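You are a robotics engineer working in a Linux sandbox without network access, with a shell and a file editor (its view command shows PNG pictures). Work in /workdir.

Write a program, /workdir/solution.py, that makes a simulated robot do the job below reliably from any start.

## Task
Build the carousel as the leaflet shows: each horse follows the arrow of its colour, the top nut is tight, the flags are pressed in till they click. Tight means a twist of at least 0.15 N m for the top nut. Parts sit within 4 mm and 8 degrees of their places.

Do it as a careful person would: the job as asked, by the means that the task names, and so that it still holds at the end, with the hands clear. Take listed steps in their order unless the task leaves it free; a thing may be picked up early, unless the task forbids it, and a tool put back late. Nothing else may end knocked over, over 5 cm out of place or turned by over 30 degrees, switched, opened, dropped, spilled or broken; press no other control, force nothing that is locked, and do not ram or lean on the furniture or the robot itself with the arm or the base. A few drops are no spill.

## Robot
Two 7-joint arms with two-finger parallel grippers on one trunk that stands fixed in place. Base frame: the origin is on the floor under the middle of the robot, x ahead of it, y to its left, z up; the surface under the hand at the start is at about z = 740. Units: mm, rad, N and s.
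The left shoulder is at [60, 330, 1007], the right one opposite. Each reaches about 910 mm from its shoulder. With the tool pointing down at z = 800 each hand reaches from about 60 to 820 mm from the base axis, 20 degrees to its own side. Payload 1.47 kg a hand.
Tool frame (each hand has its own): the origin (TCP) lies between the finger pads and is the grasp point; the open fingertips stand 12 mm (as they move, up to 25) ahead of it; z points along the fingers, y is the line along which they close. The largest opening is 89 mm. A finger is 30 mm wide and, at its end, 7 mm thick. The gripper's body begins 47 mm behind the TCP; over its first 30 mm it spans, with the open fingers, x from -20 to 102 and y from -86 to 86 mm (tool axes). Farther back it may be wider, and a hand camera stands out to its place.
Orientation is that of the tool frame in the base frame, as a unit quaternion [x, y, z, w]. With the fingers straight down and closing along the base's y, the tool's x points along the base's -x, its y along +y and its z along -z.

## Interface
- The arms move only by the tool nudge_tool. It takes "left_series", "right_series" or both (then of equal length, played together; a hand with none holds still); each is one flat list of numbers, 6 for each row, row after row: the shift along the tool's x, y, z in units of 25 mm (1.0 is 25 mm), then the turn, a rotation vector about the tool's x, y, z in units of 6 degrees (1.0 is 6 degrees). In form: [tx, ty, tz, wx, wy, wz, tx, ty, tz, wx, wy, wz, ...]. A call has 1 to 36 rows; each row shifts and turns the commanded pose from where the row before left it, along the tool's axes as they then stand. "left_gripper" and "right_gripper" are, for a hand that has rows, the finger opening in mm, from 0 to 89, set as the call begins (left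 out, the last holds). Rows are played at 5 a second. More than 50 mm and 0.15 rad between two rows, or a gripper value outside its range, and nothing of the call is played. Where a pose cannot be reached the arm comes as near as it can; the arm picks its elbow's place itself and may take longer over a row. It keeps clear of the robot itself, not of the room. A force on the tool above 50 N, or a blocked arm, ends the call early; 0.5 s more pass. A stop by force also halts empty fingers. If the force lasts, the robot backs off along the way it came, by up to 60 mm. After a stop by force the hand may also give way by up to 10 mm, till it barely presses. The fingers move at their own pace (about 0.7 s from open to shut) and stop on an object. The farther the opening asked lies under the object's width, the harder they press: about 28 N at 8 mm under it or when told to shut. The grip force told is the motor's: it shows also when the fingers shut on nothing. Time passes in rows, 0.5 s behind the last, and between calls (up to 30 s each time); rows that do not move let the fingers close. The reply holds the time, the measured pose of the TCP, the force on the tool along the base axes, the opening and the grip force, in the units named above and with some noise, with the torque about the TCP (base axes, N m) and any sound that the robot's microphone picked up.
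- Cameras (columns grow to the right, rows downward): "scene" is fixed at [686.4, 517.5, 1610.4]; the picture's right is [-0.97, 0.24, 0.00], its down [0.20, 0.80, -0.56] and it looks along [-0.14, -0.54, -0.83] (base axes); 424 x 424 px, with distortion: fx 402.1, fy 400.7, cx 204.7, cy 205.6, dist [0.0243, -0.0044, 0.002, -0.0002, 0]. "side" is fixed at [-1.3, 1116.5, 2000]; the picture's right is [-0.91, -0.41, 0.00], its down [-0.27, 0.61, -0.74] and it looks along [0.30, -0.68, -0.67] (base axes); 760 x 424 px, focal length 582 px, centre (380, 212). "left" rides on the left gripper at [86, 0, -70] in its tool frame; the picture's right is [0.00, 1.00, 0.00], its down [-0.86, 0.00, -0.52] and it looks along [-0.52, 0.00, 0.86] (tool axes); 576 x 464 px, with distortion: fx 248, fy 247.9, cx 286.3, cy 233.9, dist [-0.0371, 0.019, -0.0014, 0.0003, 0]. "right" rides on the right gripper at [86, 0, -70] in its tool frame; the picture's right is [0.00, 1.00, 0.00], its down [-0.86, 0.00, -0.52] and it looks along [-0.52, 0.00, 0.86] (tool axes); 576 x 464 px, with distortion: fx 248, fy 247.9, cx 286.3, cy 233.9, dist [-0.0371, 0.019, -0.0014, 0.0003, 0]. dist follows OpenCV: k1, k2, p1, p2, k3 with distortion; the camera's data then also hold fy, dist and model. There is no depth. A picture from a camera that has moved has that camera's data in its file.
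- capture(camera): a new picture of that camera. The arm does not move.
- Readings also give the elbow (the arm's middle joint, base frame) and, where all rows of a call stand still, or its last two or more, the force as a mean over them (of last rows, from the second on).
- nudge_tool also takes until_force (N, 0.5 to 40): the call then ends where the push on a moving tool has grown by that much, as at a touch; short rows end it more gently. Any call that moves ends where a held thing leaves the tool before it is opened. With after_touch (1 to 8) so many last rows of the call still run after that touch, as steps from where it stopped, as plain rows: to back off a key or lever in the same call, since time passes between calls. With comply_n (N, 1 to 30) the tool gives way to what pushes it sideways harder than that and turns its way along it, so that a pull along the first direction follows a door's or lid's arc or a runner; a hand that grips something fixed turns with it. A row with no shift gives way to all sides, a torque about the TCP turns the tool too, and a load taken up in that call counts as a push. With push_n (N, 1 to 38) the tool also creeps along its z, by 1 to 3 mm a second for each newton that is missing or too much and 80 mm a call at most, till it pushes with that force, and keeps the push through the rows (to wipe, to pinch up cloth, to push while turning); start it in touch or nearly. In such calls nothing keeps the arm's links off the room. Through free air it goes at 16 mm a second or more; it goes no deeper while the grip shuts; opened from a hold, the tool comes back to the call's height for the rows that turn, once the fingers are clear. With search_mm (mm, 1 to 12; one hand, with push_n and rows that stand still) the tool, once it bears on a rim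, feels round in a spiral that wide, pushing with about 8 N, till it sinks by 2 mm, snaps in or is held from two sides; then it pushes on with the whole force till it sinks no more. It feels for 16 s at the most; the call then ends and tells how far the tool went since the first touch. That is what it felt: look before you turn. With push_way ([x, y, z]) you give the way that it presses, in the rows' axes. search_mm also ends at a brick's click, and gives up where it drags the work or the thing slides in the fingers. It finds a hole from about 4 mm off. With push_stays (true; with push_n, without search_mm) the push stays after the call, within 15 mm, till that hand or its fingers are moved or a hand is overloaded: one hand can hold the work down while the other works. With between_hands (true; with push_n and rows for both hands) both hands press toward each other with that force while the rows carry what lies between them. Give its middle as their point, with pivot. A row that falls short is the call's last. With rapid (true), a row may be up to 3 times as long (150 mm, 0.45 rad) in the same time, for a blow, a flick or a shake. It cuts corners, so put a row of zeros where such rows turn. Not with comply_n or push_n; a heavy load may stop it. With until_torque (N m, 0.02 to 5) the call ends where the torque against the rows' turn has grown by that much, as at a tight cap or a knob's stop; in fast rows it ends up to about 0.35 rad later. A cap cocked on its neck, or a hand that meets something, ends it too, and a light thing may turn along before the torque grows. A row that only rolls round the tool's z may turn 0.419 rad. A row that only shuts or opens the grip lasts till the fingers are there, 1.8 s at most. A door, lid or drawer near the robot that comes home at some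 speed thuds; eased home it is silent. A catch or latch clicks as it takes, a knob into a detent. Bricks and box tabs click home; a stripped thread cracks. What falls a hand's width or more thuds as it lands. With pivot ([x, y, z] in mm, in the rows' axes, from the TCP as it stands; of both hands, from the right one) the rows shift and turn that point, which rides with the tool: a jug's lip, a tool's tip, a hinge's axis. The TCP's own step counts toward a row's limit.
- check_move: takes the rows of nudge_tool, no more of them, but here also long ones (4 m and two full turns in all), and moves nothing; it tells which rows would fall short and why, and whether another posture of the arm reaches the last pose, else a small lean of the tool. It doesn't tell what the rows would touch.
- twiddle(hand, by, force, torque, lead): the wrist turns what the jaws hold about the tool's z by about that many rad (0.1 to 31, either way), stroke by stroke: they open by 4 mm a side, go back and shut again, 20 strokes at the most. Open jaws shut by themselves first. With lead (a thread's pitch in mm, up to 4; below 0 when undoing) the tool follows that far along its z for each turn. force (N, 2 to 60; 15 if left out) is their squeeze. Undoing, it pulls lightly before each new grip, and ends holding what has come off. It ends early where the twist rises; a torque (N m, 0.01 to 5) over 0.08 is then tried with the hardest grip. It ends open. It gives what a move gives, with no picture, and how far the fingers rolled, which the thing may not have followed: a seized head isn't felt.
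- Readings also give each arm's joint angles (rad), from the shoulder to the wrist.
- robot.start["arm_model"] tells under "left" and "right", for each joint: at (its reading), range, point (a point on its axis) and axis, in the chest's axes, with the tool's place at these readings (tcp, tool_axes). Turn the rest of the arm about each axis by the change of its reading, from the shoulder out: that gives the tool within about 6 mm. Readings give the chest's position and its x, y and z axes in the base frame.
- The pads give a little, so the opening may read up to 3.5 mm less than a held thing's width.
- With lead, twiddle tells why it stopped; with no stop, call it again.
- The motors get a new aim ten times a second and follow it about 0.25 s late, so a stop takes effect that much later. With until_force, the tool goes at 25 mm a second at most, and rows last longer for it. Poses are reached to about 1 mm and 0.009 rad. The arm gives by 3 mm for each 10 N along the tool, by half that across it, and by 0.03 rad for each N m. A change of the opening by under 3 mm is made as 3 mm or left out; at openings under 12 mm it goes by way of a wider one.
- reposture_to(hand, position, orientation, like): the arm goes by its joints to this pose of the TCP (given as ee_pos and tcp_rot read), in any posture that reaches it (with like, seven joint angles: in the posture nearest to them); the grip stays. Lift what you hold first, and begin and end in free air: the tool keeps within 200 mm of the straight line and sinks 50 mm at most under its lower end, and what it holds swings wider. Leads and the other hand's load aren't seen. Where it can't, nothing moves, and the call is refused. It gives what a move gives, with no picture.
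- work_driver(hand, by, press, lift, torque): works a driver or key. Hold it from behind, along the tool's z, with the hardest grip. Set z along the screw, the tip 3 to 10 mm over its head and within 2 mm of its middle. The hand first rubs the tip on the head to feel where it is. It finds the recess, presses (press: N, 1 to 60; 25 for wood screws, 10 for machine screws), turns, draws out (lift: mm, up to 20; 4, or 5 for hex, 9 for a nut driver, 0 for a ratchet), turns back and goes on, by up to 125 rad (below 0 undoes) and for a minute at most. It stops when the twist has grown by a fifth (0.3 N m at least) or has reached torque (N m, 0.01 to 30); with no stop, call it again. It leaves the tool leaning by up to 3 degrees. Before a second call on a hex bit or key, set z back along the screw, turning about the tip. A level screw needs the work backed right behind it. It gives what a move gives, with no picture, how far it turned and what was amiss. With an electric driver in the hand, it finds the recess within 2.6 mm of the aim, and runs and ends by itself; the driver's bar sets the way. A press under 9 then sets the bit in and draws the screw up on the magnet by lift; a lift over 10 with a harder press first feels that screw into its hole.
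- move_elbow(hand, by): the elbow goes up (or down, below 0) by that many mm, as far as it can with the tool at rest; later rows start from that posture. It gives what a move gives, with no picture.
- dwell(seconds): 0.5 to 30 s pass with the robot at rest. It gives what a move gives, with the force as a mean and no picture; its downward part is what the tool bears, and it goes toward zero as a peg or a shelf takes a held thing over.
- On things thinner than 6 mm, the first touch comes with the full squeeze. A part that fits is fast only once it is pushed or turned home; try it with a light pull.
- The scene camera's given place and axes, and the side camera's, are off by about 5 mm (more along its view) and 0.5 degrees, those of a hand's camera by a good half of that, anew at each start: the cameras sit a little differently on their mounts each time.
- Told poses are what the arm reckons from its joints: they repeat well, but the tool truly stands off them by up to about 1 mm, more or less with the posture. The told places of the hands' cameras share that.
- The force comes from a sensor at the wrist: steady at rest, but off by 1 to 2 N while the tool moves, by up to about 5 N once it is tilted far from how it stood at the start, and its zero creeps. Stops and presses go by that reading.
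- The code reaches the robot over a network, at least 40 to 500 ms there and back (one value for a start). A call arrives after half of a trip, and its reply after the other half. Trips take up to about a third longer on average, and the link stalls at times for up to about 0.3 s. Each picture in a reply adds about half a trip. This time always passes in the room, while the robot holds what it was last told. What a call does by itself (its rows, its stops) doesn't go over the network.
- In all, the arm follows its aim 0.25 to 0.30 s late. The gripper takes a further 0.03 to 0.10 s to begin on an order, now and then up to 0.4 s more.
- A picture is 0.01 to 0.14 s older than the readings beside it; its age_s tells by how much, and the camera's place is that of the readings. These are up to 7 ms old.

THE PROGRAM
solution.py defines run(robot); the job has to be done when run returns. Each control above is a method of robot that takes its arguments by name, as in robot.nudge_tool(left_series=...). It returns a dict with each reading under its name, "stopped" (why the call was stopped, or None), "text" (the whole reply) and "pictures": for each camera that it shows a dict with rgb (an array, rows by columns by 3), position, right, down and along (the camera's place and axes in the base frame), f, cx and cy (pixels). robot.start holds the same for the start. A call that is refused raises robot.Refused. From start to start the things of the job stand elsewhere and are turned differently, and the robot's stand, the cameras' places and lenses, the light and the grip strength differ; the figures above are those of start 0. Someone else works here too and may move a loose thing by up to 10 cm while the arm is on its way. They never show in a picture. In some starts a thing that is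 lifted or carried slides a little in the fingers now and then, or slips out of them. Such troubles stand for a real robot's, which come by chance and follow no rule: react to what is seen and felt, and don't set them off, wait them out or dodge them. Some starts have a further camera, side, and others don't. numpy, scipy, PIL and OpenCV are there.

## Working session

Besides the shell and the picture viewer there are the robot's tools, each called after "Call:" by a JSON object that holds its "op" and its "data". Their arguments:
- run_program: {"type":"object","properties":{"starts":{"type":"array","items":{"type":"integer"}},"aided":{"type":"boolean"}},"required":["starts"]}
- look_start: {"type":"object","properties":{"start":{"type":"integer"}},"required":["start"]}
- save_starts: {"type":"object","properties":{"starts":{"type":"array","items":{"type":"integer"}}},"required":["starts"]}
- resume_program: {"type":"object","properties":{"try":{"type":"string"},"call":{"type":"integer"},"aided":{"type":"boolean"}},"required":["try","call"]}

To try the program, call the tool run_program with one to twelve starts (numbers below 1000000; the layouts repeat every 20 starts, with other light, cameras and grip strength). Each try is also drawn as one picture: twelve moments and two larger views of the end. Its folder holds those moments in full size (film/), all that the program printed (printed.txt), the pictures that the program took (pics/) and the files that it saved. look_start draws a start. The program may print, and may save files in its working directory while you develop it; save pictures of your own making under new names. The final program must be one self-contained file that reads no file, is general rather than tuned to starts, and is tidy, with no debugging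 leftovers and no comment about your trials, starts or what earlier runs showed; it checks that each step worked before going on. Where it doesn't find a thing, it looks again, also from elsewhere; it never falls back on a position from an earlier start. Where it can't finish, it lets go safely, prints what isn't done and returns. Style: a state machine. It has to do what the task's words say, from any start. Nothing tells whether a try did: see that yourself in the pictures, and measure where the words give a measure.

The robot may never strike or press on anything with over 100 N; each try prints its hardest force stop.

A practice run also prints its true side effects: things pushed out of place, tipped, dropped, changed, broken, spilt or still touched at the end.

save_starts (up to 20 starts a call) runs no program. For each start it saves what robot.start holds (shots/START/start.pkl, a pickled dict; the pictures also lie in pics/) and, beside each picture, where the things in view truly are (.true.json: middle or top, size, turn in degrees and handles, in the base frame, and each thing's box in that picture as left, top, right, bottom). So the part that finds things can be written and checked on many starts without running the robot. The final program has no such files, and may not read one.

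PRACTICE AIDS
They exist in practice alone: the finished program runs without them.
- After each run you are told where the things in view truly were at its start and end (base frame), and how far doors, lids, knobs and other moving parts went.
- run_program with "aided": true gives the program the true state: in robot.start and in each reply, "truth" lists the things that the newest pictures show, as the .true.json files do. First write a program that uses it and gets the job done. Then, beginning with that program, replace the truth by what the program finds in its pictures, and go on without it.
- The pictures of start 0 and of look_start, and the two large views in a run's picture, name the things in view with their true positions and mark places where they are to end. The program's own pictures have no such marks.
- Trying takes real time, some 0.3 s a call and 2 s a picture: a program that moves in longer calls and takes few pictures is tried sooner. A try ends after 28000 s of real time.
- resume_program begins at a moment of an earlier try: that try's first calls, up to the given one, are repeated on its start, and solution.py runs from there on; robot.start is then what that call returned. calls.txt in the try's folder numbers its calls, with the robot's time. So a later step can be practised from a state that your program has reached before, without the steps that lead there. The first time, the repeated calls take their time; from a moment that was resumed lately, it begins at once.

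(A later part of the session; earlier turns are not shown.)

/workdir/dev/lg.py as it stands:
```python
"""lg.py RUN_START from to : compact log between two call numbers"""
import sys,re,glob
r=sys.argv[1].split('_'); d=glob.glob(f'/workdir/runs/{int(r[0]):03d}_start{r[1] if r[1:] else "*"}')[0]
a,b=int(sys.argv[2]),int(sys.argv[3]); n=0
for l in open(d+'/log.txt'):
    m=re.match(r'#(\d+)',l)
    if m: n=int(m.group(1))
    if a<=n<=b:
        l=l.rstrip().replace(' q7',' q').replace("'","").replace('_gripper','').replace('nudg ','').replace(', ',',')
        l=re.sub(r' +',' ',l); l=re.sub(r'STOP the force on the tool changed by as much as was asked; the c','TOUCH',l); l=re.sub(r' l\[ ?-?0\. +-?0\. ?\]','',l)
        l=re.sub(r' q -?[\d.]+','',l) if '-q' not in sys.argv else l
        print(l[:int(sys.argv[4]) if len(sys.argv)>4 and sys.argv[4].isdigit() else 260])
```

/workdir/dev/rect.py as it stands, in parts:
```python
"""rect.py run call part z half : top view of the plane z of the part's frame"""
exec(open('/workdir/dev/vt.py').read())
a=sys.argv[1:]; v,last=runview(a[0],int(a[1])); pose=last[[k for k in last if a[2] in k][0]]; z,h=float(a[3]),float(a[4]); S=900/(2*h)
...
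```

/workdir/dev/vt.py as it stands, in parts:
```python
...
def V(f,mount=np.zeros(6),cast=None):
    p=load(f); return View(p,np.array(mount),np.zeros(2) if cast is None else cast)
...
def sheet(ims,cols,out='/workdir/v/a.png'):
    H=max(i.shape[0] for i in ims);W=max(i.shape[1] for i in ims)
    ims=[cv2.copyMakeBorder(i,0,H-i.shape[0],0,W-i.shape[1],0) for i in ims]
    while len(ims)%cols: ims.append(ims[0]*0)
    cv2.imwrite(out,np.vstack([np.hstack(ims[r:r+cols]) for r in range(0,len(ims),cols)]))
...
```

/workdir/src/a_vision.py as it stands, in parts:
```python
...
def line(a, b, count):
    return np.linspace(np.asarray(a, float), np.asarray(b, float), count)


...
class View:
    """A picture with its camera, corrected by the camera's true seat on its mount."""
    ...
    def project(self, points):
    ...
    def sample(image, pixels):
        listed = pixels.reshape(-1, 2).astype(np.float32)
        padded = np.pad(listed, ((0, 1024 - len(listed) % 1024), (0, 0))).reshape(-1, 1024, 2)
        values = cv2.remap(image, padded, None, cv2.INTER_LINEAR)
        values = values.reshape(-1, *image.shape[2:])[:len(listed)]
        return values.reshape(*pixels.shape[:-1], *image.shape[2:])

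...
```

```bash
cd /workdir && python3 dev/lg.py 18_0 55 79 215 | grep -v "locate\|T striped"; python3 dev/sl.py 18 | grep -v "flag\|column\|disc\|roof\|nut" | head -8 | cut -c1-100
```

```text
#55 146.9 l n10 {until_force: 6} [568.9,254.4,849.3] b-179.9 [0.1 0.1] F [0.2,0.4,-0.4] Mz 0.0 op 19.5
#56 PIC left
 T white horse [568.0,255.0,800.0] -90.0 0
 climb white horse 0.73 [567.92 255.57 750.14] y-90.0 d [-0.89 0.98 0. ]
 fit white horse 11 [568.42 255.16 750.14] y-90.0 d [ 0.5 -0.41 0. ]
#57 148.9 l n2 {left: 0.0} [568.8,254.4,849.3] b180.0 [-0. -0.] F [0.4,0.5,-0.2] Mz 0.0 op 6.1
#58 150.5 l n4 [569.5,254.4,881.7] b-179.9 [-0. 0.1] F [0.4,0.4,-0.4] Mz 0.0 op 6.1
== CARRY after #58 white horse 15
#59 152.2 l n3 [568.0,254.4,984.6] b-179.9 [0.1 0.1] F [0.9,0.0,-0.5] Mz 0.0 op 6.1
#60 155.3 l n10 [573.0,-26.1,985.1] b-119.6 [ 0.1 -0.1] F [0.4,0.0,0.5] Mz 0.01 op 6.1
#61 PIC left
 T white horse [572.0,-27.0,935.0] -30.0 0
 measure_grip white horse 33 (first 33 max 35) [573.16 -25.73 885.85] y-29.6 l[-0.6 -0.77] d [ 0.53 0.3 -0.09] grip [-0.3 -0.31 98.42] sw [0.91 0.24]
== AIM after #61 white horse 15
#62 162.1 l n17 {until_force: 3.5} [574.2,-25.9,900.9] b-120.1 [0.5 0.8] F [0.7,0.4,-0.2] Mz 0.0 op 6.1
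#63 PIC left
 T white horse [573.0,-27.0,852.0] -30.0 1
 measure_grip white horse 31 (first 31 max 34) [573.23 -27.47 801.71] y-30.2 l[0.38 0.52] d [-0.43 -0.4 0.06] grip [ 0.27 -0.14 98.38] sw [ 0.29 -0.06]
== INSERT after #63 white horse 15
#64 167.6 l n7 {until_force: 3.5} [574.0,-26.0,871.1] b-120.1 [-0.2 0.3] F [0.5,0.5,-0.3] Mz 0.01 op 6.1
#65 168.6 l n1 [574.0,-26.1,871.1] b-120.1 [-0.2 0.3] F [0.5,0.3,-0.2] Mz 0.0 op 6.1
#66 169.6 l n1 [572.8,-26.9,871.1] b-120.1 [-0.2 0.3] F [0.6,0.3,-0.3] Mz 0.01 op 6.1
#67 171.2 l n7 {until_force: 3.5} [573.0,-26.6,866.5] b-120.1 [-0.2 0.3] F [0.3,0.8,0.4] Mz 0.0 op 6.1 TOUCH
#68 189.3 l n5 {push_n: 10,search_mm: 3} [575.1,-26.0,852.8] b-121.1 [0.2 0.9] F [-2.9,0.0,11.8] Mz 0.01 op 6.1 [the left tool went since the first touch: [1.9,0.5,-0.3]]
#69 191.3 l n5 [576.3,-23.4,894.9] b-120.1 [-0.1 0.1] F [0.7,0.0,-0.5] Mz 0.01 op 6.1
== AIM after #69 white horse 15
#70 192.6 l n2 {until_force: 3.5} [573.3,-26.6,901.2] b-120.1 [0. 0.4] F [0.4,0.2,-0.3] Mz 0.01 op 6.1
#71 PIC left
 T white horse [573.0,-27.0,852.0] -30.0 1
 measure_grip white horse 29 (first 29 max 31) [573.09 -27.88 801.97] y-30.1 l[-0.07 0.39] d [ 0. -0.37 -0.03] grip [ 0.58 -0.32 98.41] sw [0.07 0.08]
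#72 197.5 l n1 {until_force: 3.5} [575.5,-25.2,901.1] b-120.1 [-0.1 0.1] F [0.5,0.1,-0.2] Mz 0.01 op 6.1
#73 PIC left
 T white horse [575.0,-25.0,852.0] -30.0 0
 measure_grip white horse 41 (first 41 max 41) [575.88 -25.08 801.86] y-30.1 l[-0.48 -0.61] d [ 0.45 0.86 -0. ] grip [-0.39 -0.28 98.41] sw [0.83 0.01]
== INSERT after #73 white horse 15
#74 203.3 l n7 {until_force: 3.5} [576.1,-25.1,871.6] b-120.1 [0.3 1.1] F [0.6,0.3,-0.1] Mz 0.0 op 6.1
#75 204.3 l n1 [576.2,-25.1,871.8] b-120.1 [0.3 1.1] F [0.6,0.3,-0.1] Mz 0.0 op 6.1
#76 205.2 l n1 [575.1,-23.8,870.8] b-120.1 [0.3 1.1] F [0.6,0.2,-0.2] Mz 0.01 op 6.1
#77 206.7 l n7 {until_force: 3.5} [575.6,-23.7,868.0] b-120.1 [0.3 1.1] F [0.7,0.2,0.2] Mz 0.01 op 6.1 TOUCH
#78 211.2 l n5 {push_n: 10,search_mm: 3} [576.9,-25.5,852.8] b-120.1 [ 0.7 -0.4] F [0.6,0.3,0.5] Mz 0.01 op 6.1 STOP it sank and bears again,or is held from two sides; the comm [the left tool went since the first to
== RELEASE after #78 white horse 15
#79 212.5 l n2 {left: 17.0} [576.9,-25.5,852.8] b-120.1 [ 0.7 -0.4] F [0.6,0.2,-0.1] Mz 0.01 op 16.8
018_start0 ['36] offset [ 0.16 -0.09  0.83]']
   #63 white horse  0.9,-0.6,-49.3 y90 t0          -> 1.6,-0.5,-48.9 y90 t1
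   #95 teal horse   1.1,-0.0,-49.3 y90 t0          -> 1.3,-0.5,-49.1 y90 t1
   #126 pink horse   1.1,0.1,-49.6 y90 t0           -> 1.2,-0.7,-52.9 y90 t0
   #146 white horse  0.6,-0.1,-49.1 y90 t0          -> 1.2,0.5,-48.7 y90 t1
   #168 teal horse   0.8,-0.4,-49.6 y91 t0          -> 0.1,0.3,-49.0 y91 t0
   #202 pink horse   0.4,0.0,-49.2 y92 t0           -> 0.8,-0.2,-48.5 y90 t0
18_start10 ['45] offset [-0.72  0.31 -2.64]']
```

```bash
cd /workdir && cat dev/rect.py | head -20; python3 - <<'EOF'
exec(open('/workdir/dev/vt.py').read())
ims=[]
for s in (0,3,7,9,14,17):
    v=V(f'/workdir/shots/{s}/pics/000_scene.png')
    xs=np.arange(300,1000,2.5); ys=np.arange(800,-800,-2.5)
    G=np.array([[(x,y,740) for y in ys] for x in xs[::-1]])
    im=View.sample(v.rgb,v.project(G))[...,::-1].astype(np.uint8).copy()
    for x in range(400,1000,100): cv2.line(im,(0,int((1000-x)/2.5)),(8,int((1000-x)/2.5)),(0,0,255)); cv2.putText(im,str(x),(10,int((1000-x)/2.5)+4),0,.35,(0,255,255))
    for y in range(-600,800,200): cv2.line(im,(int((800-y)/2.5),270),(int((800-y)/2.5),280),(0,0,255)); cv2.putText(im,str(y),(int((800-y)/2.5)-10,266),0,.35,(0,255,255))
    ims.append(im)
sheet(ims,2)
EOF
```

```text
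"""rect.py run call part z half : top view of the plane z of the part's frame"""
exec(open('/workdir/dev/vt.py').read())
a=sys.argv[1:]; v,last=runview(a[0],int(a[1])); pose=last[[k for k in last if a[2] in k][0]]; z,h=float(a[3]),float(a[4]); S=900/(2*h)
g=(np.arange(900)-449.5)/S; X,Y=np.meshgrid(g,-g)
im=np.clip(v.sample(v.rgb,v.project(apply(pose,np.stack([X,Y,X*0+z],-1))))*1.3,0,255).astype(np.uint8)[...,::-1].copy()
for k,p in last.items():
    if a[2] in k:
        for _,c in PARTS[k].outline(apply(np.linalg.inv(p),v.eye)):
            for q in c:
                if abs(q[2]-z)<.1: cv2.circle(im,(int(449.5+q[0]*S),int(449.5-q[1]*S)),1,(0,0,255),-1)
for r in (70,76): cv2.circle(im,(450,450),int(r*S),(0,255,255),1)
cv2.imwrite('/workdir/v/a.png',im)
```

View /workdir/v/a.png

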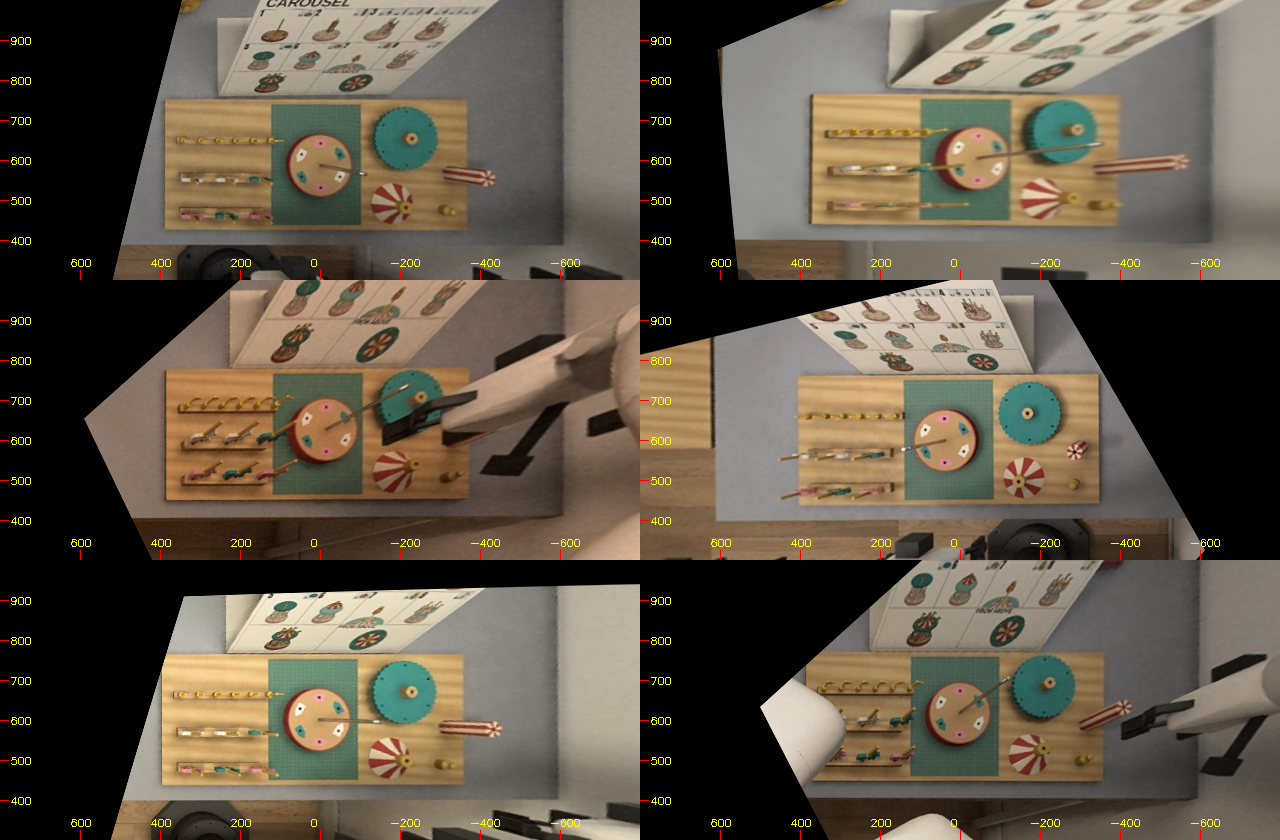

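```bash
cd /workdir && wc -l src/*.py && cat src/a_vision.py
```

```text
  558 src/a_vision.py
  216 src/b_arm.py
  522 src/c_job.py
 1296 total
"""Builds the toy carousel: column, six horses, canopy disc, roof, top nut, six flags.

Lengths are in mm, angles in degrees, forces in N. A pose is a 4 x 4 matrix in the base frame.
"""
from collections import Counter
from enum import Enum

import cv2
import numpy as np
from scipy.optimize import least_squares
from scipy.spatial.transform import Rotation

TABLE = 740.0
UP = np.array([0.0, 0.0, 1.0])


# ---------------------------------------------------------------- geometry

def frame(origin=(0, 0, 0), yaw=0.0):
    pose = np.eye(4)
    pose[:3, :3] = Rotation.from_euler("z", yaw, degrees=True).as_matrix()
    pose[:3, 3] = origin
    return pose


def turned(vector):
    """A pure turn, given as a rotation vector in degrees."""
    pose = np.eye(4)
    pose[:3, :3] = Rotation.from_rotvec(np.radians(vector)).as_matrix()
    return pose


def shifted(pose, shift, turn=(0, 0, 0)):
    """The pose shifted, and turned about its own origin, along the base axes."""
    moved = turned(turn) @ pose
    moved[:3, 3] = pose[:3, 3] + shift
    return moved


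def apply(pose, points):
    return np.asarray(points, float) @ pose[:3, :3].T + pose[:3, 3]


def yaw_of(pose):
    return bearing(pose[:3, 0])


def lean_of(pose):
    return float(np.degrees(np.arccos(np.clip(abs(pose[2, 2]), 0, 1))))


def wrap(angle, period=360.0):
    return (angle + period / 2) % period - period / 2


def bearing(vector):
    return float(np.degrees(np.arctan2(vector[1], vector[0])))


def apart(a, b):
    """The level distance between two poses or points."""
    a, b = (np.asarray(c)[:2, 3] if np.ndim(c) == 2 else np.asarray(c)[:2] for c in (a, b))
    return float(np.linalg.norm(a - b))


def polar(radius, angle, z=0.0):
    radius, angle, z = np.broadcast_arrays(radius, np.radians(angle), z)
    return np.stack([radius * np.cos(angle), radius * np.sin(angle), z], -1).astype(float)


def line(a, b, count):
    return np.linspace(np.asarray(a, float), np.asarray(b, float), count)


def ramp(value, low, high):
    return np.clip((value - low) / (high - low), 0, 1)


# ---------------------------------------------------------------- pictures

WOOD = np.array([0.24, -0.39])
PAINTS = ("pink", "white", "teal")


def chroma(rgb):
    """log(red / green) and log(blue / green): the colour without its brightness."""
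    logs = np.log(cv2.GaussianBlur(rgb, (0, 0), 0.7) + 4)
    return logs[..., [0, 2]] - logs[..., [1]]


def camera_axes(picture):
    return np.stack([picture[name] for name in ("right", "down", "along")], 1)


class View:
    """A picture with its camera, corrected by the camera's true seat on its mount."""

    def __init__(self, picture, mount, cast):
        self.rgb = picture["rgb"].astype(np.float32)
        self.linear = (self.rgb / 255) ** 2.2
        self.focal = np.array([picture["f"], picture.get("fy", picture["f"])])
        self.middle = np.array([picture["cx"], picture["cy"]])
        self.dist = np.array(picture.get("dist", np.zeros(5)), float)
        self.told = frame(picture["position"])
        self.told[:3, :3] = camera_axes(picture)
        self.remount(mount)
        self.maps = self._colour_maps(cast)

    def remount(self, mount, shift=(0, 0, 0)):
        self.camera = frame(shift) @ self.told @ frame(mount[:3]) @ turned(mount[3:])
        self.eye = self.camera[:3, 3]

    def _colour_maps(self, cast):
        u, v = np.moveaxis(chroma(self.rgb) - cast.astype(np.float32), 2, 0)
        light = cv2.GaussianBlur(self.rgb.max(2), (0, 0), 0.7)
        light /= np.percentile(light, 90)
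        lit = ramp(light, 0.12, 0.22)
        rough = cv2.medianBlur(self.rgb.astype(np.uint8), 21).astype(np.float32)
        contrast = np.linalg.norm(self.rgb - rough, axis=2) / (np.linalg.norm(rough, axis=2) + 20)
        maps = {
            "teal": ramp(u, -0.30, -0.52) * ramp(light, 0.06, 0.12),
            "mat": ramp(u, 0.0, -0.12) * ramp(u, -0.50, -0.36) * lit,
            "white": ramp(v, -0.38, -0.24) * ramp(u, -0.14, -0.04) * ramp(u, 0.36, 0.24)
            * ramp(light, 0.28, 0.42),
            "pink": ramp(v, -0.22, -0.08) * ramp(u, 0.25, 0.38) * ramp(u, 0.88, 0.72) * lit,
            "red": ramp(u, 0.45, 0.75) * ramp(v, 0.02, -0.08) * ramp(v, -0.7, -0.5) * lit,
            "wood": ramp(v, -0.26, -0.34) * ramp(v, -0.78, -0.62) * ramp(u, 0.0, 0.1)
            * ramp(u, 0.55, 0.42) * lit,
            "gold": ramp(v + 0.6 * (u - 0.25), -0.56, -0.74) * ramp(u, -0.05, 0.1) * lit,
            "yellow": ramp(v, -0.7, -1.05) * lit,
            "dark": ramp(light, 0.36, 0.2) * ramp(np.hypot(u, v), 0.5, 0.35),
            "hole": ramp(light, 0.5, 0.3),
            "spot": ramp(contrast, 0.05, 0.25) * ramp(rough[..., 1] / (rough[..., 0] + 4), 1.2, 1.5),
        }
        maps["stripe"] = np.maximum(maps["red"], maps["white"])
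        maps["paint"] = np.max([maps[colour] for colour in PAINTS], axis=0)
        return {name: image.astype(np.float32) for name, image in maps.items()}

    def project(self, points):
        local = (np.asarray(points, float) - self.eye) @ self.camera[:3, :3]
        depth = np.maximum(local[..., 2], 1e-3)
        x, y = np.clip(local[..., 0] / depth, -3, 3), np.clip(local[..., 1] / depth, -3, 3)
        k1, k2, p1, p2, k3 = self.dist
        r2 = x * x + y * y
        gain = 1 + r2 * (k1 + r2 * (k2 + r2 * k3))
        bent = np.stack([x * gain + 2 * p1 * x * y + p2 * (r2 + 2 * x * x),
                         y * gain + 2 * p2 * x * y + p1 * (r2 + 2 * y * y)], -1)
        return bent * self.focal + self.middle

    @staticmethod
    def sample(image, pixels):
        listed = pixels.reshape(-1, 2).astype(np.float32)
        padded = np.pad(listed, ((0, 1024 - len(listed) % 1024), (0, 0))).reshape(-1, 1024, 2)
        values = cv2.remap(image, padded, None, cv2.INTER_LINEAR)
        values = values.reshape(-1, *image.shape[2:])[:len(listed)]
        return values.reshape(*pixels.shape[:-1], *image.shape[2:])

    def faces(self, points):
        """Which points lie in the part of the picture that the fingers leave free."""
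        pixels = self.project(points)
        return np.all((pixels > 12) & (pixels < self.middle * [2, 1] + [-12, 28]), axis=-1)

    def shows(self, colour, points):
        """How much each point is seen in that colour, from 0 to 1."""
        return self.sample(self.maps[colour], self.project(points))

    def cast_at(self, points):
        """How far the colour of the wood at these points lies from its neutral value."""
        return np.median(self.sample(chroma(self.rgb), self.project(points)), axis=0) - WOOD

    def edges(self, curve, colour, reach):
        """Finds, next to each point of a curve, a step that has that colour on its left only.

        Gives the points that have one, the step's pixel, its normal and its strength."""
        pixels = self.project(curve)
        along = np.gradient(pixels, axis=0)
        along /= np.linalg.norm(along, axis=1, keepdims=True) + 1e-9
        left = along[:, ::-1] * [1, -1]
        offsets = np.arange(-reach - 2, reach + 2.01, 0.5)
        across = pixels[:, None] + offsets[:, None] * left[:, None]
        profile, tint, dark = (sum(self.sample(image, across + s * along[:, None]) for s in (-0.8, 0, 0.8)) / 3
                               for image in (self.linear, self.maps[colour], self.maps["dark"]))
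        step = profile[:, 4:] - profile[:, :-4] + profile[:, 3:-1] - profile[:, 1:-3]
        slope = np.linalg.norm(step, axis=2) / 2
        before, top, after = slope[:, 1:-3], slope[:, 2:-2], slope[:, 3:-1]
        strength = top / (np.linalg.norm(profile[:, 4:-4], axis=2) + 0.02)
        good = (top >= before) & (top >= after) & (strength > 0.06) & (tint[:, 8:] - tint[:, :-8] > 0.2)
        if colour != "hole":
            good &= np.maximum(dark[:, 8:], dark[:, :-8]) < 0.5
        offsets = offsets[4:-4] + 0.25 * (after - before) / np.maximum(2 * top - before - after, 1e-6)
        best = np.arange(len(pixels)), np.argmax(good * top * np.exp(-0.5 * (offsets / reach) ** 2), axis=1)
        found = pixels + offsets[best][:, None] * left
        good = good[best] & np.all((found > 4) & (found < np.array(self.rgb.shape[1::-1]) - 5), axis=1)
        return curve[good], found[good], left[good], np.minimum(strength[best][good] / 0.3, 1)


# ---------------------------------------------------------------- the kit

def lathe(profile, count, rings=4):
    """Points and outward normals of a turned surface; the profile runs from below upward."""
    points, normals = [], []
    angles = (np.arange(count) + 0.5) * 360 / count
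    for (r0, z0), (r1, z1) in zip(profile, profile[1:]):
        for share in (np.arange(rings) + 0.5) / rings:
            points.append(polar(r0 + (r1 - r0) * share, angles, z0 + (z1 - z0) * share))
            normals.append(polar(z1 - z0, angles, r0 - r1) / np.hypot(z1 - z0, r0 - r1))
    return np.concatenate(points), np.concatenate(normals)


def flat(points):
    points = np.asarray(points, float).reshape(-1, 3)
    return points, np.tile(UP, (len(points), 1))


def filled(corners, pitch):
    """Grid points inside a polygon."""
    corners = np.array(corners, np.float32)
    axes = [np.arange(low + pitch / 2, high, pitch) for low, high in zip(corners.min(0), corners.max(0))]
    return np.array([(a, b) for a in axes[0] for b in axes[1]
                     if cv2.pointPolygonTest(corners, (float(a), float(b)), False) > 0])


def plate(corners, half_width):
    """Points throughout an upright plate with that outline in x and z."""
    layers = np.linspace(0.3 - half_width, half_width - 0.3, int(1.5 * half_width) + 1)
    return np.array([(x, y, z) for x, z in filled(corners, 1.0) for y in layers])


def striped(points, normals, red_at):
    red = np.cos(6 * (np.arctan2(points[:, 1], points[:, 0]) - np.radians(red_at))) > 0
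    return [("red", points[red], normals[red]), ("white", points[~red], normals[~red])]


def arc(radius, z, middle, half, pitch=1.5):
    count = max(4, int(np.radians(2 * half) * radius / pitch))
    return polar(radius, middle + np.linspace(-half, half, count), z)


def drum(eye, radius, low, high, colour, pitch=1.5):
    """The near lower rim and the two sides of an upright cylinder, as seen from the eye."""
    toward = bearing(eye)
    half = np.degrees(np.arccos(min(radius / max(np.hypot(*eye[:2]), 1e-6), 0.95)))
    count = max(3, int((high - low) / pitch / 2))
    sides = [(colour, polar(radius, toward + s * half, np.linspace(low + 1.5, high - 1.5, count)[::s]))
             for s in (-1, 1)]
    return [(colour, arc(radius, low, toward, half, pitch))] + sides


class Part:
    """A part's shape about its axis, with the origin at its lower end.

    cloud: (colour, points, normals) of its surface; core: the same, whichever way it is turned;
    outline(eye): (colour, curve) of the edges that an eye there sees, the colour on the curve's left."""
    period = 360.0
    rest = lead = 0.0
    least = 0.6
    slender = False

    def outline(self, eye):
        raise NotImplementedError


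class Base(Part):
    """The origin is the middle of the platform; x points at one of the six sockets."""
    name, period, least = "base", 60.0, 0.35
    HEIGHT, RADIUS, RING, ROD, SOCKET = 19.0, 75.0, 53.0, 151.0, 15.0
    height = 0.0

    def __init__(self):
        rim = [("red", *lathe([(75, -15), (75, 0), (72, 0)], 36, 1))]
        inside = np.concatenate([polar(53, np.arange(30, 360, 60)), arc(39, 0, 0, 170, 20), arc(67, 0, 0, 170, 20)])
        paint = [(x, y, 0) for x in (-7.5, -5, 5, 7.5) for y in (-9, -5, 0, 5, 9)]
        self.core = rim + [("wood", *flat(arc(67, 0, 0, 170, 25))), ("paint", *flat(arc(53, 0, 0, 175, 13)))]
        self.cloud = rim + [("wood", *flat(inside)),
                            ("paint", *flat([apply(self.socket(60 * k), paint) for k in range(6)]))]

    def socket(self, angle):
        return frame(polar(self.RING, angle), angle)

    def outline(self, eye):
        curves = [("wood", arc(71.8, 0, 0, 179, 4))]
        for angle in range(0, 360, 60):
            socket = self.socket(angle)
            curves += [("hole", apply(socket @ frame(yaw=side), line((3.2, -1.2, 0), (3.2, 1.2, 0), 3)))
                       for side in (0, 90, 180, 270)]
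            curves += [("paint", apply(socket, line((9 * s, -6 * s, 0), (9 * s, 6 * s, 0), 5))) for s in (-1, 1)]
        return curves

    def arrow(self, views, pose, angle):
        """The colour of the arrow at a socket, and 1 if it points anticlockwise, else -1."""
        def seen(colour, points):
            points = apply(pose @ self.socket(angle), points)
            return np.median([view.shows(colour, points).mean() for view in views])

        colour = max(PAINTS, key=lambda paint: seen(paint, arc(7, 0, 0, 160, 3)))
        return colour, max((1, -1), key=lambda way: seen(colour, line((0, 14 * way, 0), (0, 16 * way, 0), 3)))


class Column(Part):
    name, period = "column", 60.0
    height, width, radius, hold = 88.0, 34.0, 17.0, 100.0

    def __init__(self):
        surface = lathe([(17, 0), (17, 88), (6, 88)], 48, 6)
        self.cloud = striped(*surface, 15)
        self.core = [(colour, *lathe([(17, 0), (17, 88), (6, 88)], 11, 2)) for colour in ("red", "white")]

    def outline(self, eye):
        toward = bearing(eye)
        seams = [("red" if angle % 60 else "white", polar(17, angle, np.linspace(5, 83, 12)))
                 for angle in range(0, 360, 30) if abs(wrap(angle - toward)) < 50]
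        return drum(eye, 17, 0, 88, "stripe") + seams + [("stripe", arc(17, 88, toward + 180, 90))]


class Disc(Part):
    name, period, rest = "canopy disc", 60.0, 12.0
    height, width, radius, hold = 23.0, 26.0, 76.0, 34.5
    THICK, RING = 8.0, 64.0

    def __init__(self):
        rim = [("teal", *flat(arc(72, 8, 0, 178, 6)))]
        self.core = [("teal", *flat(arc(r, 8, 0, 165, 30))) for r in (57, 69)]
        self.cloud = rim + [("spot", *flat(polar(self.RING, np.arange(0, 360, 60), 8)))]

    def outline(self, eye):
        toward = bearing(eye)
        curves = [arc(13, 8, toward, 70)[::-1], arc(13, 23, toward + 180, 70)[::-1]]
        curves += [polar(self.RING, angle, 8) + arc(2.65, 0, 0, 168, 1)[::-1] for angle in range(0, 360, 60)]
        for angle in range(0, 360, 10):
            near = eye @ polar(1, angle) > self.radius
            curves.append(polar(69.2, angle, 0 if near else 8) + arc(6.8, 0, angle, 40, 2))
        return [("teal", curve) for curve in curves]


class Roof(Part):
    name, period = "roof", 60.0
    height, width, radius, hold = 42.0, 28.0, 50.0, 54.5

    def __init__(self):
        hub = [("gold", *lathe([(14, 28), (14, 42), (6, 42)], 12, 2))]
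        self.cloud = striped(*lathe([(50, 1), (14, 28)], 48, 5), 45) + hub
        self.core = [(colour, *lathe([(50, 1), (20, 24)], 11, 2)) for colour in ("red", "white")] + hub

    def outline(self, eye):
        toward = bearing(eye)
        seams = [("white" if angle % 60 else "red", line(polar(46, angle, 4), polar(18, angle, 25), 8))
                 for angle in range(0, 360, 30) if abs(wrap(angle - toward)) < 100]
        return seams + [("stripe", arc(50, 0.5, toward, 110, 2)), ("gold", arc(14, 28, toward, 70))]


class Nut(Part):
    name, period = "top nut", 0.0
    height, width, radius, hold = 34.0, 25.0, 12.5, 28.0

    def __init__(self):
        profile = [(12.5, 0), (12.5, 15), (5, 20), (7.5, 26), (5, 32), (0, 34)]
        self.cloud = [("gold", *lathe(profile[:2], 24, 5)), ("gold", *lathe(profile[1:], 16, 2))]
        self.core = [("gold", *lathe(profile, 6, 1))]

    def outline(self, eye):
        middle = np.array([0, 0, 26.3])
        ray = (eye - middle) / np.linalg.norm(eye - middle)
        across = polar(1, bearing(eye) + 90)
        x, y, _ = arc(7.5, 0, 90, 80, 1).T
        ball = middle + x[:, None] * across + y[:, None] * np.cross(ray, across)
        return drum(eye, 12.5, 0, 15, "gold", 1) + [("gold", ball)]


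class Horse(Part):
    """x is the way that the horse looks."""
    least = 0.4
    height, width, radius, hold, slender = 102.0, 6.0, 24.0, 99.0, True
    BODY = [(-22.5, 41), (-21, 51), (-6, 53), (-6, 45), (5.5, 45), (5.5, 53.5), (11, 68.5), (17, 64.5),
            (23, 58), (21, 55), (15, 57), (14.5, 46.5), (19.5, 41), (19, 33), (17, 33), (16, 39),
            (12, 37), (8.5, 28.5), (7, 30.5), (7, 40), (-6, 40), (-6.5, 34), (-10, 27.5), (-12, 30),
            (-13, 33.5), (-18, 29), (-19.5, 31.5), (-14, 40.5), (-15.5, 48.5), (-19, 48.5), (-20.5, 41)]

    def __init__(self, colour):
        self.colour, self.name = colour, colour + " horse"
        saddle = [(-5.5, 45), (5.5, 45), (5.5, 53.5), (-5.5, 53.5)]
        pole = [plate([(-3, low), (3, low), (3, high), (-3, high)], 3) for low, high in ((17, 41), (52, 102))]
        self.cloud = [(colour, *flat(plate(self.BODY, 4))),
                      ("gold", *flat(np.concatenate(pole + [plate(saddle, 4.5)])))]
        self.core = [("gold", *flat(line((0, 0, 54), (0, 0, 99), 8))), (colour, *flat(arc(12, 48, 0, 165, 6)))]

    def outline(self, eye):
        near = np.sign(eye[1])

        def edge(colour, y, start, end, count):
            return colour, line((start[0], y * near, start[1]), (end[0], y * near, end[1]), count)[::int(-near)]

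        rear, front = (-3 if eye[0] * way > 3 else 3 for way in (-1, 1))
        return [edge("gold", 3, (-1.5, 0), (1.5, 0), 7), edge("gold", 4.5, (-3, 45), (3, 45), 5),
                edge("gold", rear, (-3, 28), (-3, 3), 11), edge("gold", front, (3, 3), (3, 28), 11),
                edge(self.colour, -4, (-8, 52.7), (-19, 51.3), 6), edge(self.colour, -4, (22, 59), (17.5, 64), 4)]


class Flag(Part):
    """x is the way that the pennant points."""
    name, rest, lead, least = "flag", 3.0, 7.0, 0.35
    height, width, radius, hold, slender = 45.0, 4.0, 20.0, 46.0, True
    PEG, COLLAR = 8.0, 20.0
    PENNANT = [(2, 32), (20, 38.5), (2, 45)]

    def __init__(self):
        stem = [lathe([(5.8, 8), (5.8, 20), (2, 20)], 36, 10)[0], lathe([(1.8, 20), (1.8, 45)], 10, 25)[0]]
        self.cloud = [("yellow", *flat(np.concatenate(stem + [plate(self.PENNANT, 0.6)])))]
        self.core = [("yellow", *flat(line((0, 0, 10), (0, 0, 42), 9)))]

    def outline(self, eye):
        curves = drum(eye, 6, 8, 20, "gold", 0.8) + drum(eye, 2.5, 0, 5, "gold", 0.8)[:1]
        if abs(eye[1]) > abs(eye[0]):
            low, tip, high = ((x, 0, z) for x, z in self.PENNANT[::int(-np.sign(eye[1]))])
            curves += [("gold", line(start, end, 14)[2:-2]) for start, end in ((low, tip), (tip, high))]
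            curves += drum(eye, 2, 23, 45, "gold")[1:]
        return curves


BASE, COLUMN, DISC, ROOF, NUT, FLAG = Base(), Column(), Disc(), Roof(), Nut(), Flag()
HORSES = {colour: Horse(colour) for colour in PAINTS}


# ---------------------------------------------------------------- finding parts

def in_sight(view, cloud, pose, slender):
    """The colours and points of a cloud that the view can see, with the area that each stands for."""
    groups = [(colour, apply(pose, points), normals @ pose[:3, :3].T) for colour, points, normals in cloud]
    if slender:
        points = np.concatenate([group[1] for group in groups])
        ranges = np.linalg.norm(points - view.eye, axis=1)
        order = np.argsort(ranges)
        cells = np.floor(view.project(points[order]) * ranges.mean() / view.focal / 1.5) @ [1, 10000]
        nearest = np.zeros(len(points), bool)
        nearest[order[np.unique(cells, return_index=True)[1]]] = True
        masks = np.split(nearest, np.cumsum([len(group[1]) for group in groups])[:-1])
        return [(colour, points[mask], np.ones(mask.sum())) for (colour, points, _), mask in zip(groups, masks)]
    seen = []
    for colour, points, normals in groups:
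        rays = view.eye - points
        facing = np.sum(normals * rays, 1) / np.linalg.norm(rays, axis=1)
        seen.append((colour, points[facing > 0], facing[facing > 0]))
    return seen


def likeness(view, seen, shifts):
    """For each shift: how well the picture shows the points' colours (0 to 1), and the area explained."""
    sums = np.array([view.shows(colour, points + shifts[:, None]) @ areas for colour, points, areas in seen])
    totals = np.array([areas.sum() + 1e-6 for _, _, areas in seen])[:, None]
    return np.exp(np.mean(np.log(sums / totals + 0.05), axis=0)) / 1.05, np.sum(sums - 0.4 * totals, axis=0)


def score(view, part, pose):
    return float(likeness(view, in_sight(view, part.cloud, pose, part.slender), np.zeros((1, 3)))[0][0])


def grid(reach, count):
    steps = np.linspace(-reach, reach, count)
    return np.array([(x, y, 0) for x in steps for y in steps])


def climb(views, part, pose, reach, swing):
    """The likeliest pose within that reach and swing of a pose, after its score in the first view."""
    swing = min(swing, part.period / 2)
    while True:
        shifts = grid(reach, 7)
        count = 2 * int(max(2, swing / min(15, 1 + part.period / 15))) + 1
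        turns = np.linspace(-swing, swing, count if swing else 1)
        scores = np.zeros((len(turns), len(shifts)))
        for view in views:
            for row, turn in zip(scores, turns):
                seen = in_sight(view, part.cloud, shifted(pose, 0, turn * UP), part.slender)
                row += likeness(view, seen, shifts)[int(part.slender)]
        scores -= 1e-3 * np.linalg.norm(shifts, axis=1) / reach
        turn, shift = np.unravel_index(np.argmax(scores), scores.shape)
        pose = shifted(pose, shifts[shift], turns[turn] * UP)
        if reach < 1:
            return score(views[0], part, pose), pose
        reach, swing = reach * 0.45, min(swing * 0.5, 3 * swing / count)


def search(view, part, spots, least):
    """The poses among the spots at which an upright part scores at least that, best first."""
    scores = []
    for chunk in np.array_split(spots, len(spots) // 150 + 1):
        middle = chunk.mean(0)
        scores.append(likeness(view, in_sight(view, part.core, frame(middle), False), chunk - middle)[0])
    scores, found = np.concatenate(scores), []
    for _ in range(12):
        if scores.max() < 0.25:
            break
        spot = spots[np.argmax(scores)]
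        scores[np.linalg.norm(spots - spot, axis=1) < 22] = 0
        found.append(climb([view], part, frame(spot), 6, 180))
    kept = []
    for value, pose in sorted(found, key=lambda item: -item[0]):
        if value >= least and all(apart(pose, other) > 25 for _, other in kept):
            kept.append((value, pose))
    return kept


def matches(view, outline, pose, reach):
    """Pairs the points of an outline with the edges that the picture shows next to them."""
    inverse = np.linalg.inv(pose)
    curves = outline(apply(inverse, view.eye))
    found = [view.edges(apply(pose, curve), colour, reach) for colour, curve in curves]
    points, pixels, normals, weights = (np.concatenate(column) for column in zip(*found))
    return apply(inverse, points), pixels, normals, weights


def misfit(view, pose, points, pixels, normals, weights):
    return np.sum((view.project(apply(pose, points)) - pixels) * normals, axis=1) * weights


def fit(view, outline, pose, doubt, prior=None, pivot=None):
    """Fits a pose to the picture's edges. doubt is how far it may lie from the prior: three shifts
    of the pivot and three turns about it. Gives the pose and the count of edges that agree."""
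    prior = pose if prior is None else prior
    pivot = frame(prior[:3, 3] if pivot is None else pivot)
    local = np.linalg.inv(pivot) @ prior
    doubt = np.maximum(np.array(doubt, float), 1e-3)
    start = np.linalg.inv(pivot) @ pose @ np.linalg.inv(local)
    change = np.r_[start[:3, 3], Rotation.from_matrix(start[:3, :3]).as_rotvec(degrees=True)]

    def changed(values):
        return pivot @ frame(values[:3]) @ turned(values[3:]) @ local

    agreeing = 0
    for reach in (3.0, 2.0, 1.5):
        pairs = matches(view, outline, pose, reach)
        if len(pairs[0]) < 6:
            return pose, 0
        for _ in range(5):
            errors = misfit(view, pose, *pairs)
            slopes = np.stack([misfit(view, changed(trial), *pairs) - errors
                               for trial in change + 0.01 * np.eye(6)], 1) / 0.01
            trust = 4 / (1 + (errors / (0.25 * reach)) ** 2)
            normal = slopes.T @ (trust[:, None] * slopes) + np.diag(doubt ** -2)
            change = change - np.linalg.solve(normal, slopes.T @ (trust * errors) + change / doubt ** 2)
            pose = changed(change)
        agreeing = int(np.sum(np.abs(misfit(view, pose, *pairs)) < 0.6 * pairs[3]))
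    return pose, agreeing


def calibrate(views, poses):
    """From several views of the base: the camera's seat, the base's pose and the error in pixels."""
    pairs = [matches(view, BASE.outline, pose, 1.5) for view, pose in zip(views, poses)]

    def errors(values):
        for view in views:
            view.remount(values[:6])
        pose = frame(values[6:9], values[9])
        edges = [misfit(view, pose, *pair) for view, pair in zip(views, pairs)]
        return np.concatenate(edges + [values[:3] / 10, values[3:6]])

    guess = np.r_[np.zeros(6), np.mean([pose[:3, 3] for pose in poses], 0), yaw_of(poses[0])]
    guess = least_squares(errors, guess).x
    result = least_squares(errors, guess, loss="cauchy", f_scale=0.3)
    return result.x[:6], frame(result.x[6:9], result.x[9]), float(np.median(np.abs(errors(result.x))))
```

```bash
cd /workdir && cat src/b_arm.py
```

```text
# ---------------------------------------------------------------- the arms

FINGERS, PALM = 24.7, 47.0
CRUISE, SPAN = 1000.0, 645.0


class Trouble(Exception):
    """Something that the job cannot go on from."""


class Slipped(Exception):
    """The part has left the fingers."""


def upright(position, facing):
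    """The tool pointing straight down, with its camera toward that bearing."""
    return frame(position, facing) @ np.diag([1.0, -1.0, -1.0, 1.0])


class Link:
    """Calls the robot and keeps its newest readings."""

    def __init__(self, robot):
        self.robot, self.readings = robot, dict(robot.start)

    def call(self, control, **arguments):
        reply = getattr(self.robot, control)(**arguments)
        self.readings.update(reply)
        return reply


class Arm:
    """One arm with its gripper and camera. aim is the pose that it was last told."""

    def __init__(self, link, side):
        self.link, self.side, self.outward = link, side, 1 if side == "left" else -1
        start = link.robot.start
        model, chest = start["arm_model"][side], np.array(start["chest position"])
        self.zero, self.limits = np.array(model["at"]), np.array(model["range"])
        self.pivots, self.axes = np.array(model["point"]) + chest, np.array(model["axis"])
        self.axes /= np.linalg.norm(self.axes, axis=1, keepdims=True)
        self.tool = frame(np.array(model["tcp"]) + chest)
        self.tool[:3, :3] = Rotation.from_matrix(np.array(model["tool_axes"]).T).as_matrix()
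        self.wrist = np.sign(self.axes[6] @ self.tool[:3, 2])
        self.mount, self.cast, self.offset = np.zeros(6), np.zeros(2), np.zeros(3)
        self.aim = self.pose
        picture = start["pictures"][side]
        self.lever = (picture["position"] - self.aim[:3, 3]) @ camera_axes(picture)

    def reading(self, name):
        return np.array(self.link.readings[f"{self.side}_{name}"], float)

    @property
    def pose(self):
        pose = frame(self.reading("ee_pos") - self.offset)
        pose[:3, :3] = Rotation.from_quat(self.reading("tcp_rot")).as_matrix()
        return pose

    def look(self):
        """A new view. The camera is placed by the tool's readings, so that the two always agree."""
        picture = self.link.call("capture", camera=self.side)["pictures"][self.side]
        position = self.pose[:3, 3] + camera_axes(picture) @ self.lever
        return View({**picture, "position": position}, self.mount, self.cast)

    def forward(self, joints):
        """The tool's pose and the elbow's place at these joint angles."""
        chain = np.eye(4)
        turns = Rotation.from_rotvec(self.axes * (joints - self.zero)[:, None]).as_matrix()
        for index, (turn, pivot) in enumerate(zip(turns, self.pivots)):
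            if index == 3:
                elbow = apply(chain, pivot)
            joint = frame(pivot - turn @ pivot)
            joint[:3, :3] = turn
            chain = chain @ joint
        return chain @ self.tool, elbow

    def posture(self, pose, near=None):
        """Joint angles that reach a pose with the elbow up and hardly swung aside, or None."""
        shoulder = self.pivots[0]
        heading = bearing(pose[:3, 3] - shoulder)
        aside = polar(1, heading + 90)

        def errors(joints):
            reached, elbow = self.forward(joints)
            turn = Rotation.from_matrix(reached[:3, :3] @ pose[:3, :3].T).as_rotvec()
            return np.r_[(reached - pose)[:3, 3] / 100, turn, (elbow - shoulder) @ aside / 20000]

        forearm = np.sign(pose[:3, 2] @ aside) * -2.0 if lean_of(pose) > 45 else 0.0
        found = []
        for roll in (-2.0, 2.0):
            seed = [np.radians(heading) * self.axes[0, 2], 0.3, 0, 1.9, forearm, 1.2, roll]
            result = least_squares(errors, seed, bounds=(self.limits + [0.15, -0.15]).T, max_nfev=80)
            if np.linalg.norm(result.fun[:6]) < 0.003 and result.x[5] > 0.3:
                swing = abs(result.fun[6]) * 20000
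                found.append((swing + (0 if near is None else 10 * abs(result.x[6] - near[6])), result.x))
        return min(found, key=lambda item: item[0])[1] if found else None

    def jump(self, pose, near=None):
        """Goes by the joints, through free air. Tells whether it could."""
        joints = self.posture(pose, near)
        if joints is None:
            return False
        try:
            self.link.call("reposture_to", hand=self.side, position=(pose[:3, 3] + self.offset).tolist(),
                           orientation=Rotation.from_matrix(pose[:3, :3]).as_quat().tolist(), like=joints.tolist())
        except self.link.robot.Refused:
            return False
        arrived = not self.link.readings["stopped"]
        self.aim = pose if arrived else self.pose
        return arrived

    def rows(self, poses, pace, spin):
        rows, last = [], self.aim
        for pose in poses:
            turn = Rotation.from_matrix(last[:3, :3].T @ pose[:3, :3]).as_rotvec(degrees=True)
            shift = (pose - last)[:3, 3]
            count = int(np.ceil(max(np.linalg.norm(shift) / pace, np.linalg.norm(turn) / spin, 1) - 1e-6))
            for index in range(count):
                axes = (last @ turned(turn * index / count))[:3, :3]
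                rows.append(np.r_[shift @ axes / 25, turn / 6] / count)
            last = pose
        return rows

    def move(self, *poses, pace=40.0, spin=8.0, opening=None, **options):
        """Goes straight through the poses, pace mm and spin degrees a row. Gives why it stopped, or None."""
        rows, self.aim = self.rows(poses, pace, spin), poses[-1]
        if opening is not None:
            options[f"{self.side}_gripper"] = float(opening)
        for first in range(0, len(rows), 36):
            series = {f"{self.side}_series": np.concatenate(rows[first:first + 36]).tolist()}
            reply = self.link.call("nudge_tool", **series, **options)
            stopped = reply["stopped"] or ("out of reach" if "out of reach" in reply["text"] else None)
            if stopped:
                break
        if stopped or np.linalg.norm((self.pose - self.aim)[:3, 3]) > 4:
            self.aim = self.pose
        if stopped and "left the tool" in stopped:
            raise Slipped
        return stopped

    def press(self, force, rows=5, **options):
        """Pushes with that force where the tool stands. Gives the reply's text."""
        self.move(*[self.aim] * rows, push_n=force, **options)
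        self.aim = self.pose
        return self.link.readings["text"]

    def lift(self, height, **options):
        return self.move(shifted(self.aim, height * UP), **options)

    def grip(self, opening):
        self.move(self.aim, self.aim, opening=opening)
        return float(self.reading("opening"))

    def trim(self, pose, point):
        """Takes out the level error that the joints leave at a point of the tool's frame."""
        for _ in range(2):
            left = apply(pose, point) - apply(self.pose, point)
            if np.hypot(*left[:2]) < 0.4:
                break
            self.move(shifted(self.aim, left * [0.6, 0.6, 0]))

    def roll_room(self, way):
        """How many degrees the wrist can still roll about the tool's z, that way."""
        return np.degrees(self.limits[6, 1] - 0.2 - way * self.wrist * self.reading("joint angles")[6])

    def screw(self, angle, sink=0.0, spin=22.0, **options):
        """Rolls about the tool's z and goes along it by sink. Gives why it stopped, or None."""
        shares = np.linspace(0, 1, int(abs(angle) / spin) + 2)[1:]
        return self.move(*[self.aim @ frame((0, 0, sink * s), angle * s) for s in shares], spin=spin, **options)

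    def roll_to(self, pose):
        """The turn about the vertical that leads to a pose within the wrist's range."""
        joints = self.posture(pose, self.reading("joint angles"))
        short = wrap(yaw_of(pose) - yaw_of(self.aim))
        if joints is None:
            return short
        shoulder = self.pivots[0]
        swing = wrap(bearing(pose[:3, 3] - shoulder) - bearing(self.aim[:3, 3] - shoulder))
        rough = swing - self.wrist * np.degrees(joints[6] - self.reading("joint angles")[6])
        return rough + wrap(short - rough)

    def sweep(self, pose, by=(), **options):
        """Goes to a pose by way of these points, rolling evenly as it goes."""
        corners = np.array([self.aim[:3, 3], *by, pose[:3, 3]])
        lengths = np.r_[0, np.cumsum(np.linalg.norm(np.diff(corners, axis=0), axis=1) + 1e-6)]
        roll = self.roll_to(pose)
        shares = np.linspace(0, 1, int(max(lengths[-1] / 32, abs(roll) / 7.5)) + 2)[1:]
        path = []
        for share in shares:
            point = [np.interp(share * lengths[-1], lengths, column) for column in corners.T]
            path.append(shifted(pose, point - pose[:3, 3], (share - 1) * roll * UP))
        return self.move(*path, **options)

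    def above(self, pose):
        """The nearest pose at cruising height that the arm reaches."""
        out = pose[:2, 3] - self.pivots[0, :2]
        high = pose.copy()
        high[:3, 3] = np.r_[self.pivots[0, :2] + out * min(1, SPAN / np.linalg.norm(out)), CRUISE]
        return high

    def travel(self, pose, opening=None):
        """With an empty hand: up, across by the joints, and down to the pose."""
        if self.aim[2, 3] < CRUISE - 45:
            self.move(self.above(self.aim))
        high = pose if pose[2, 3] >= CRUISE - 45 else self.above(pose)
        if not self.jump(high) and self.sweep(high):
            raise Trouble("a place is out of the arm's reach")
        if high is not pose:
            self.move(pose, opening=opening)

    def park(self):
        home = upright((400, 300 * self.outward, CRUISE), 90 * self.outward)
        if apart(self.aim, home) > 20:
            self.travel(home)
```

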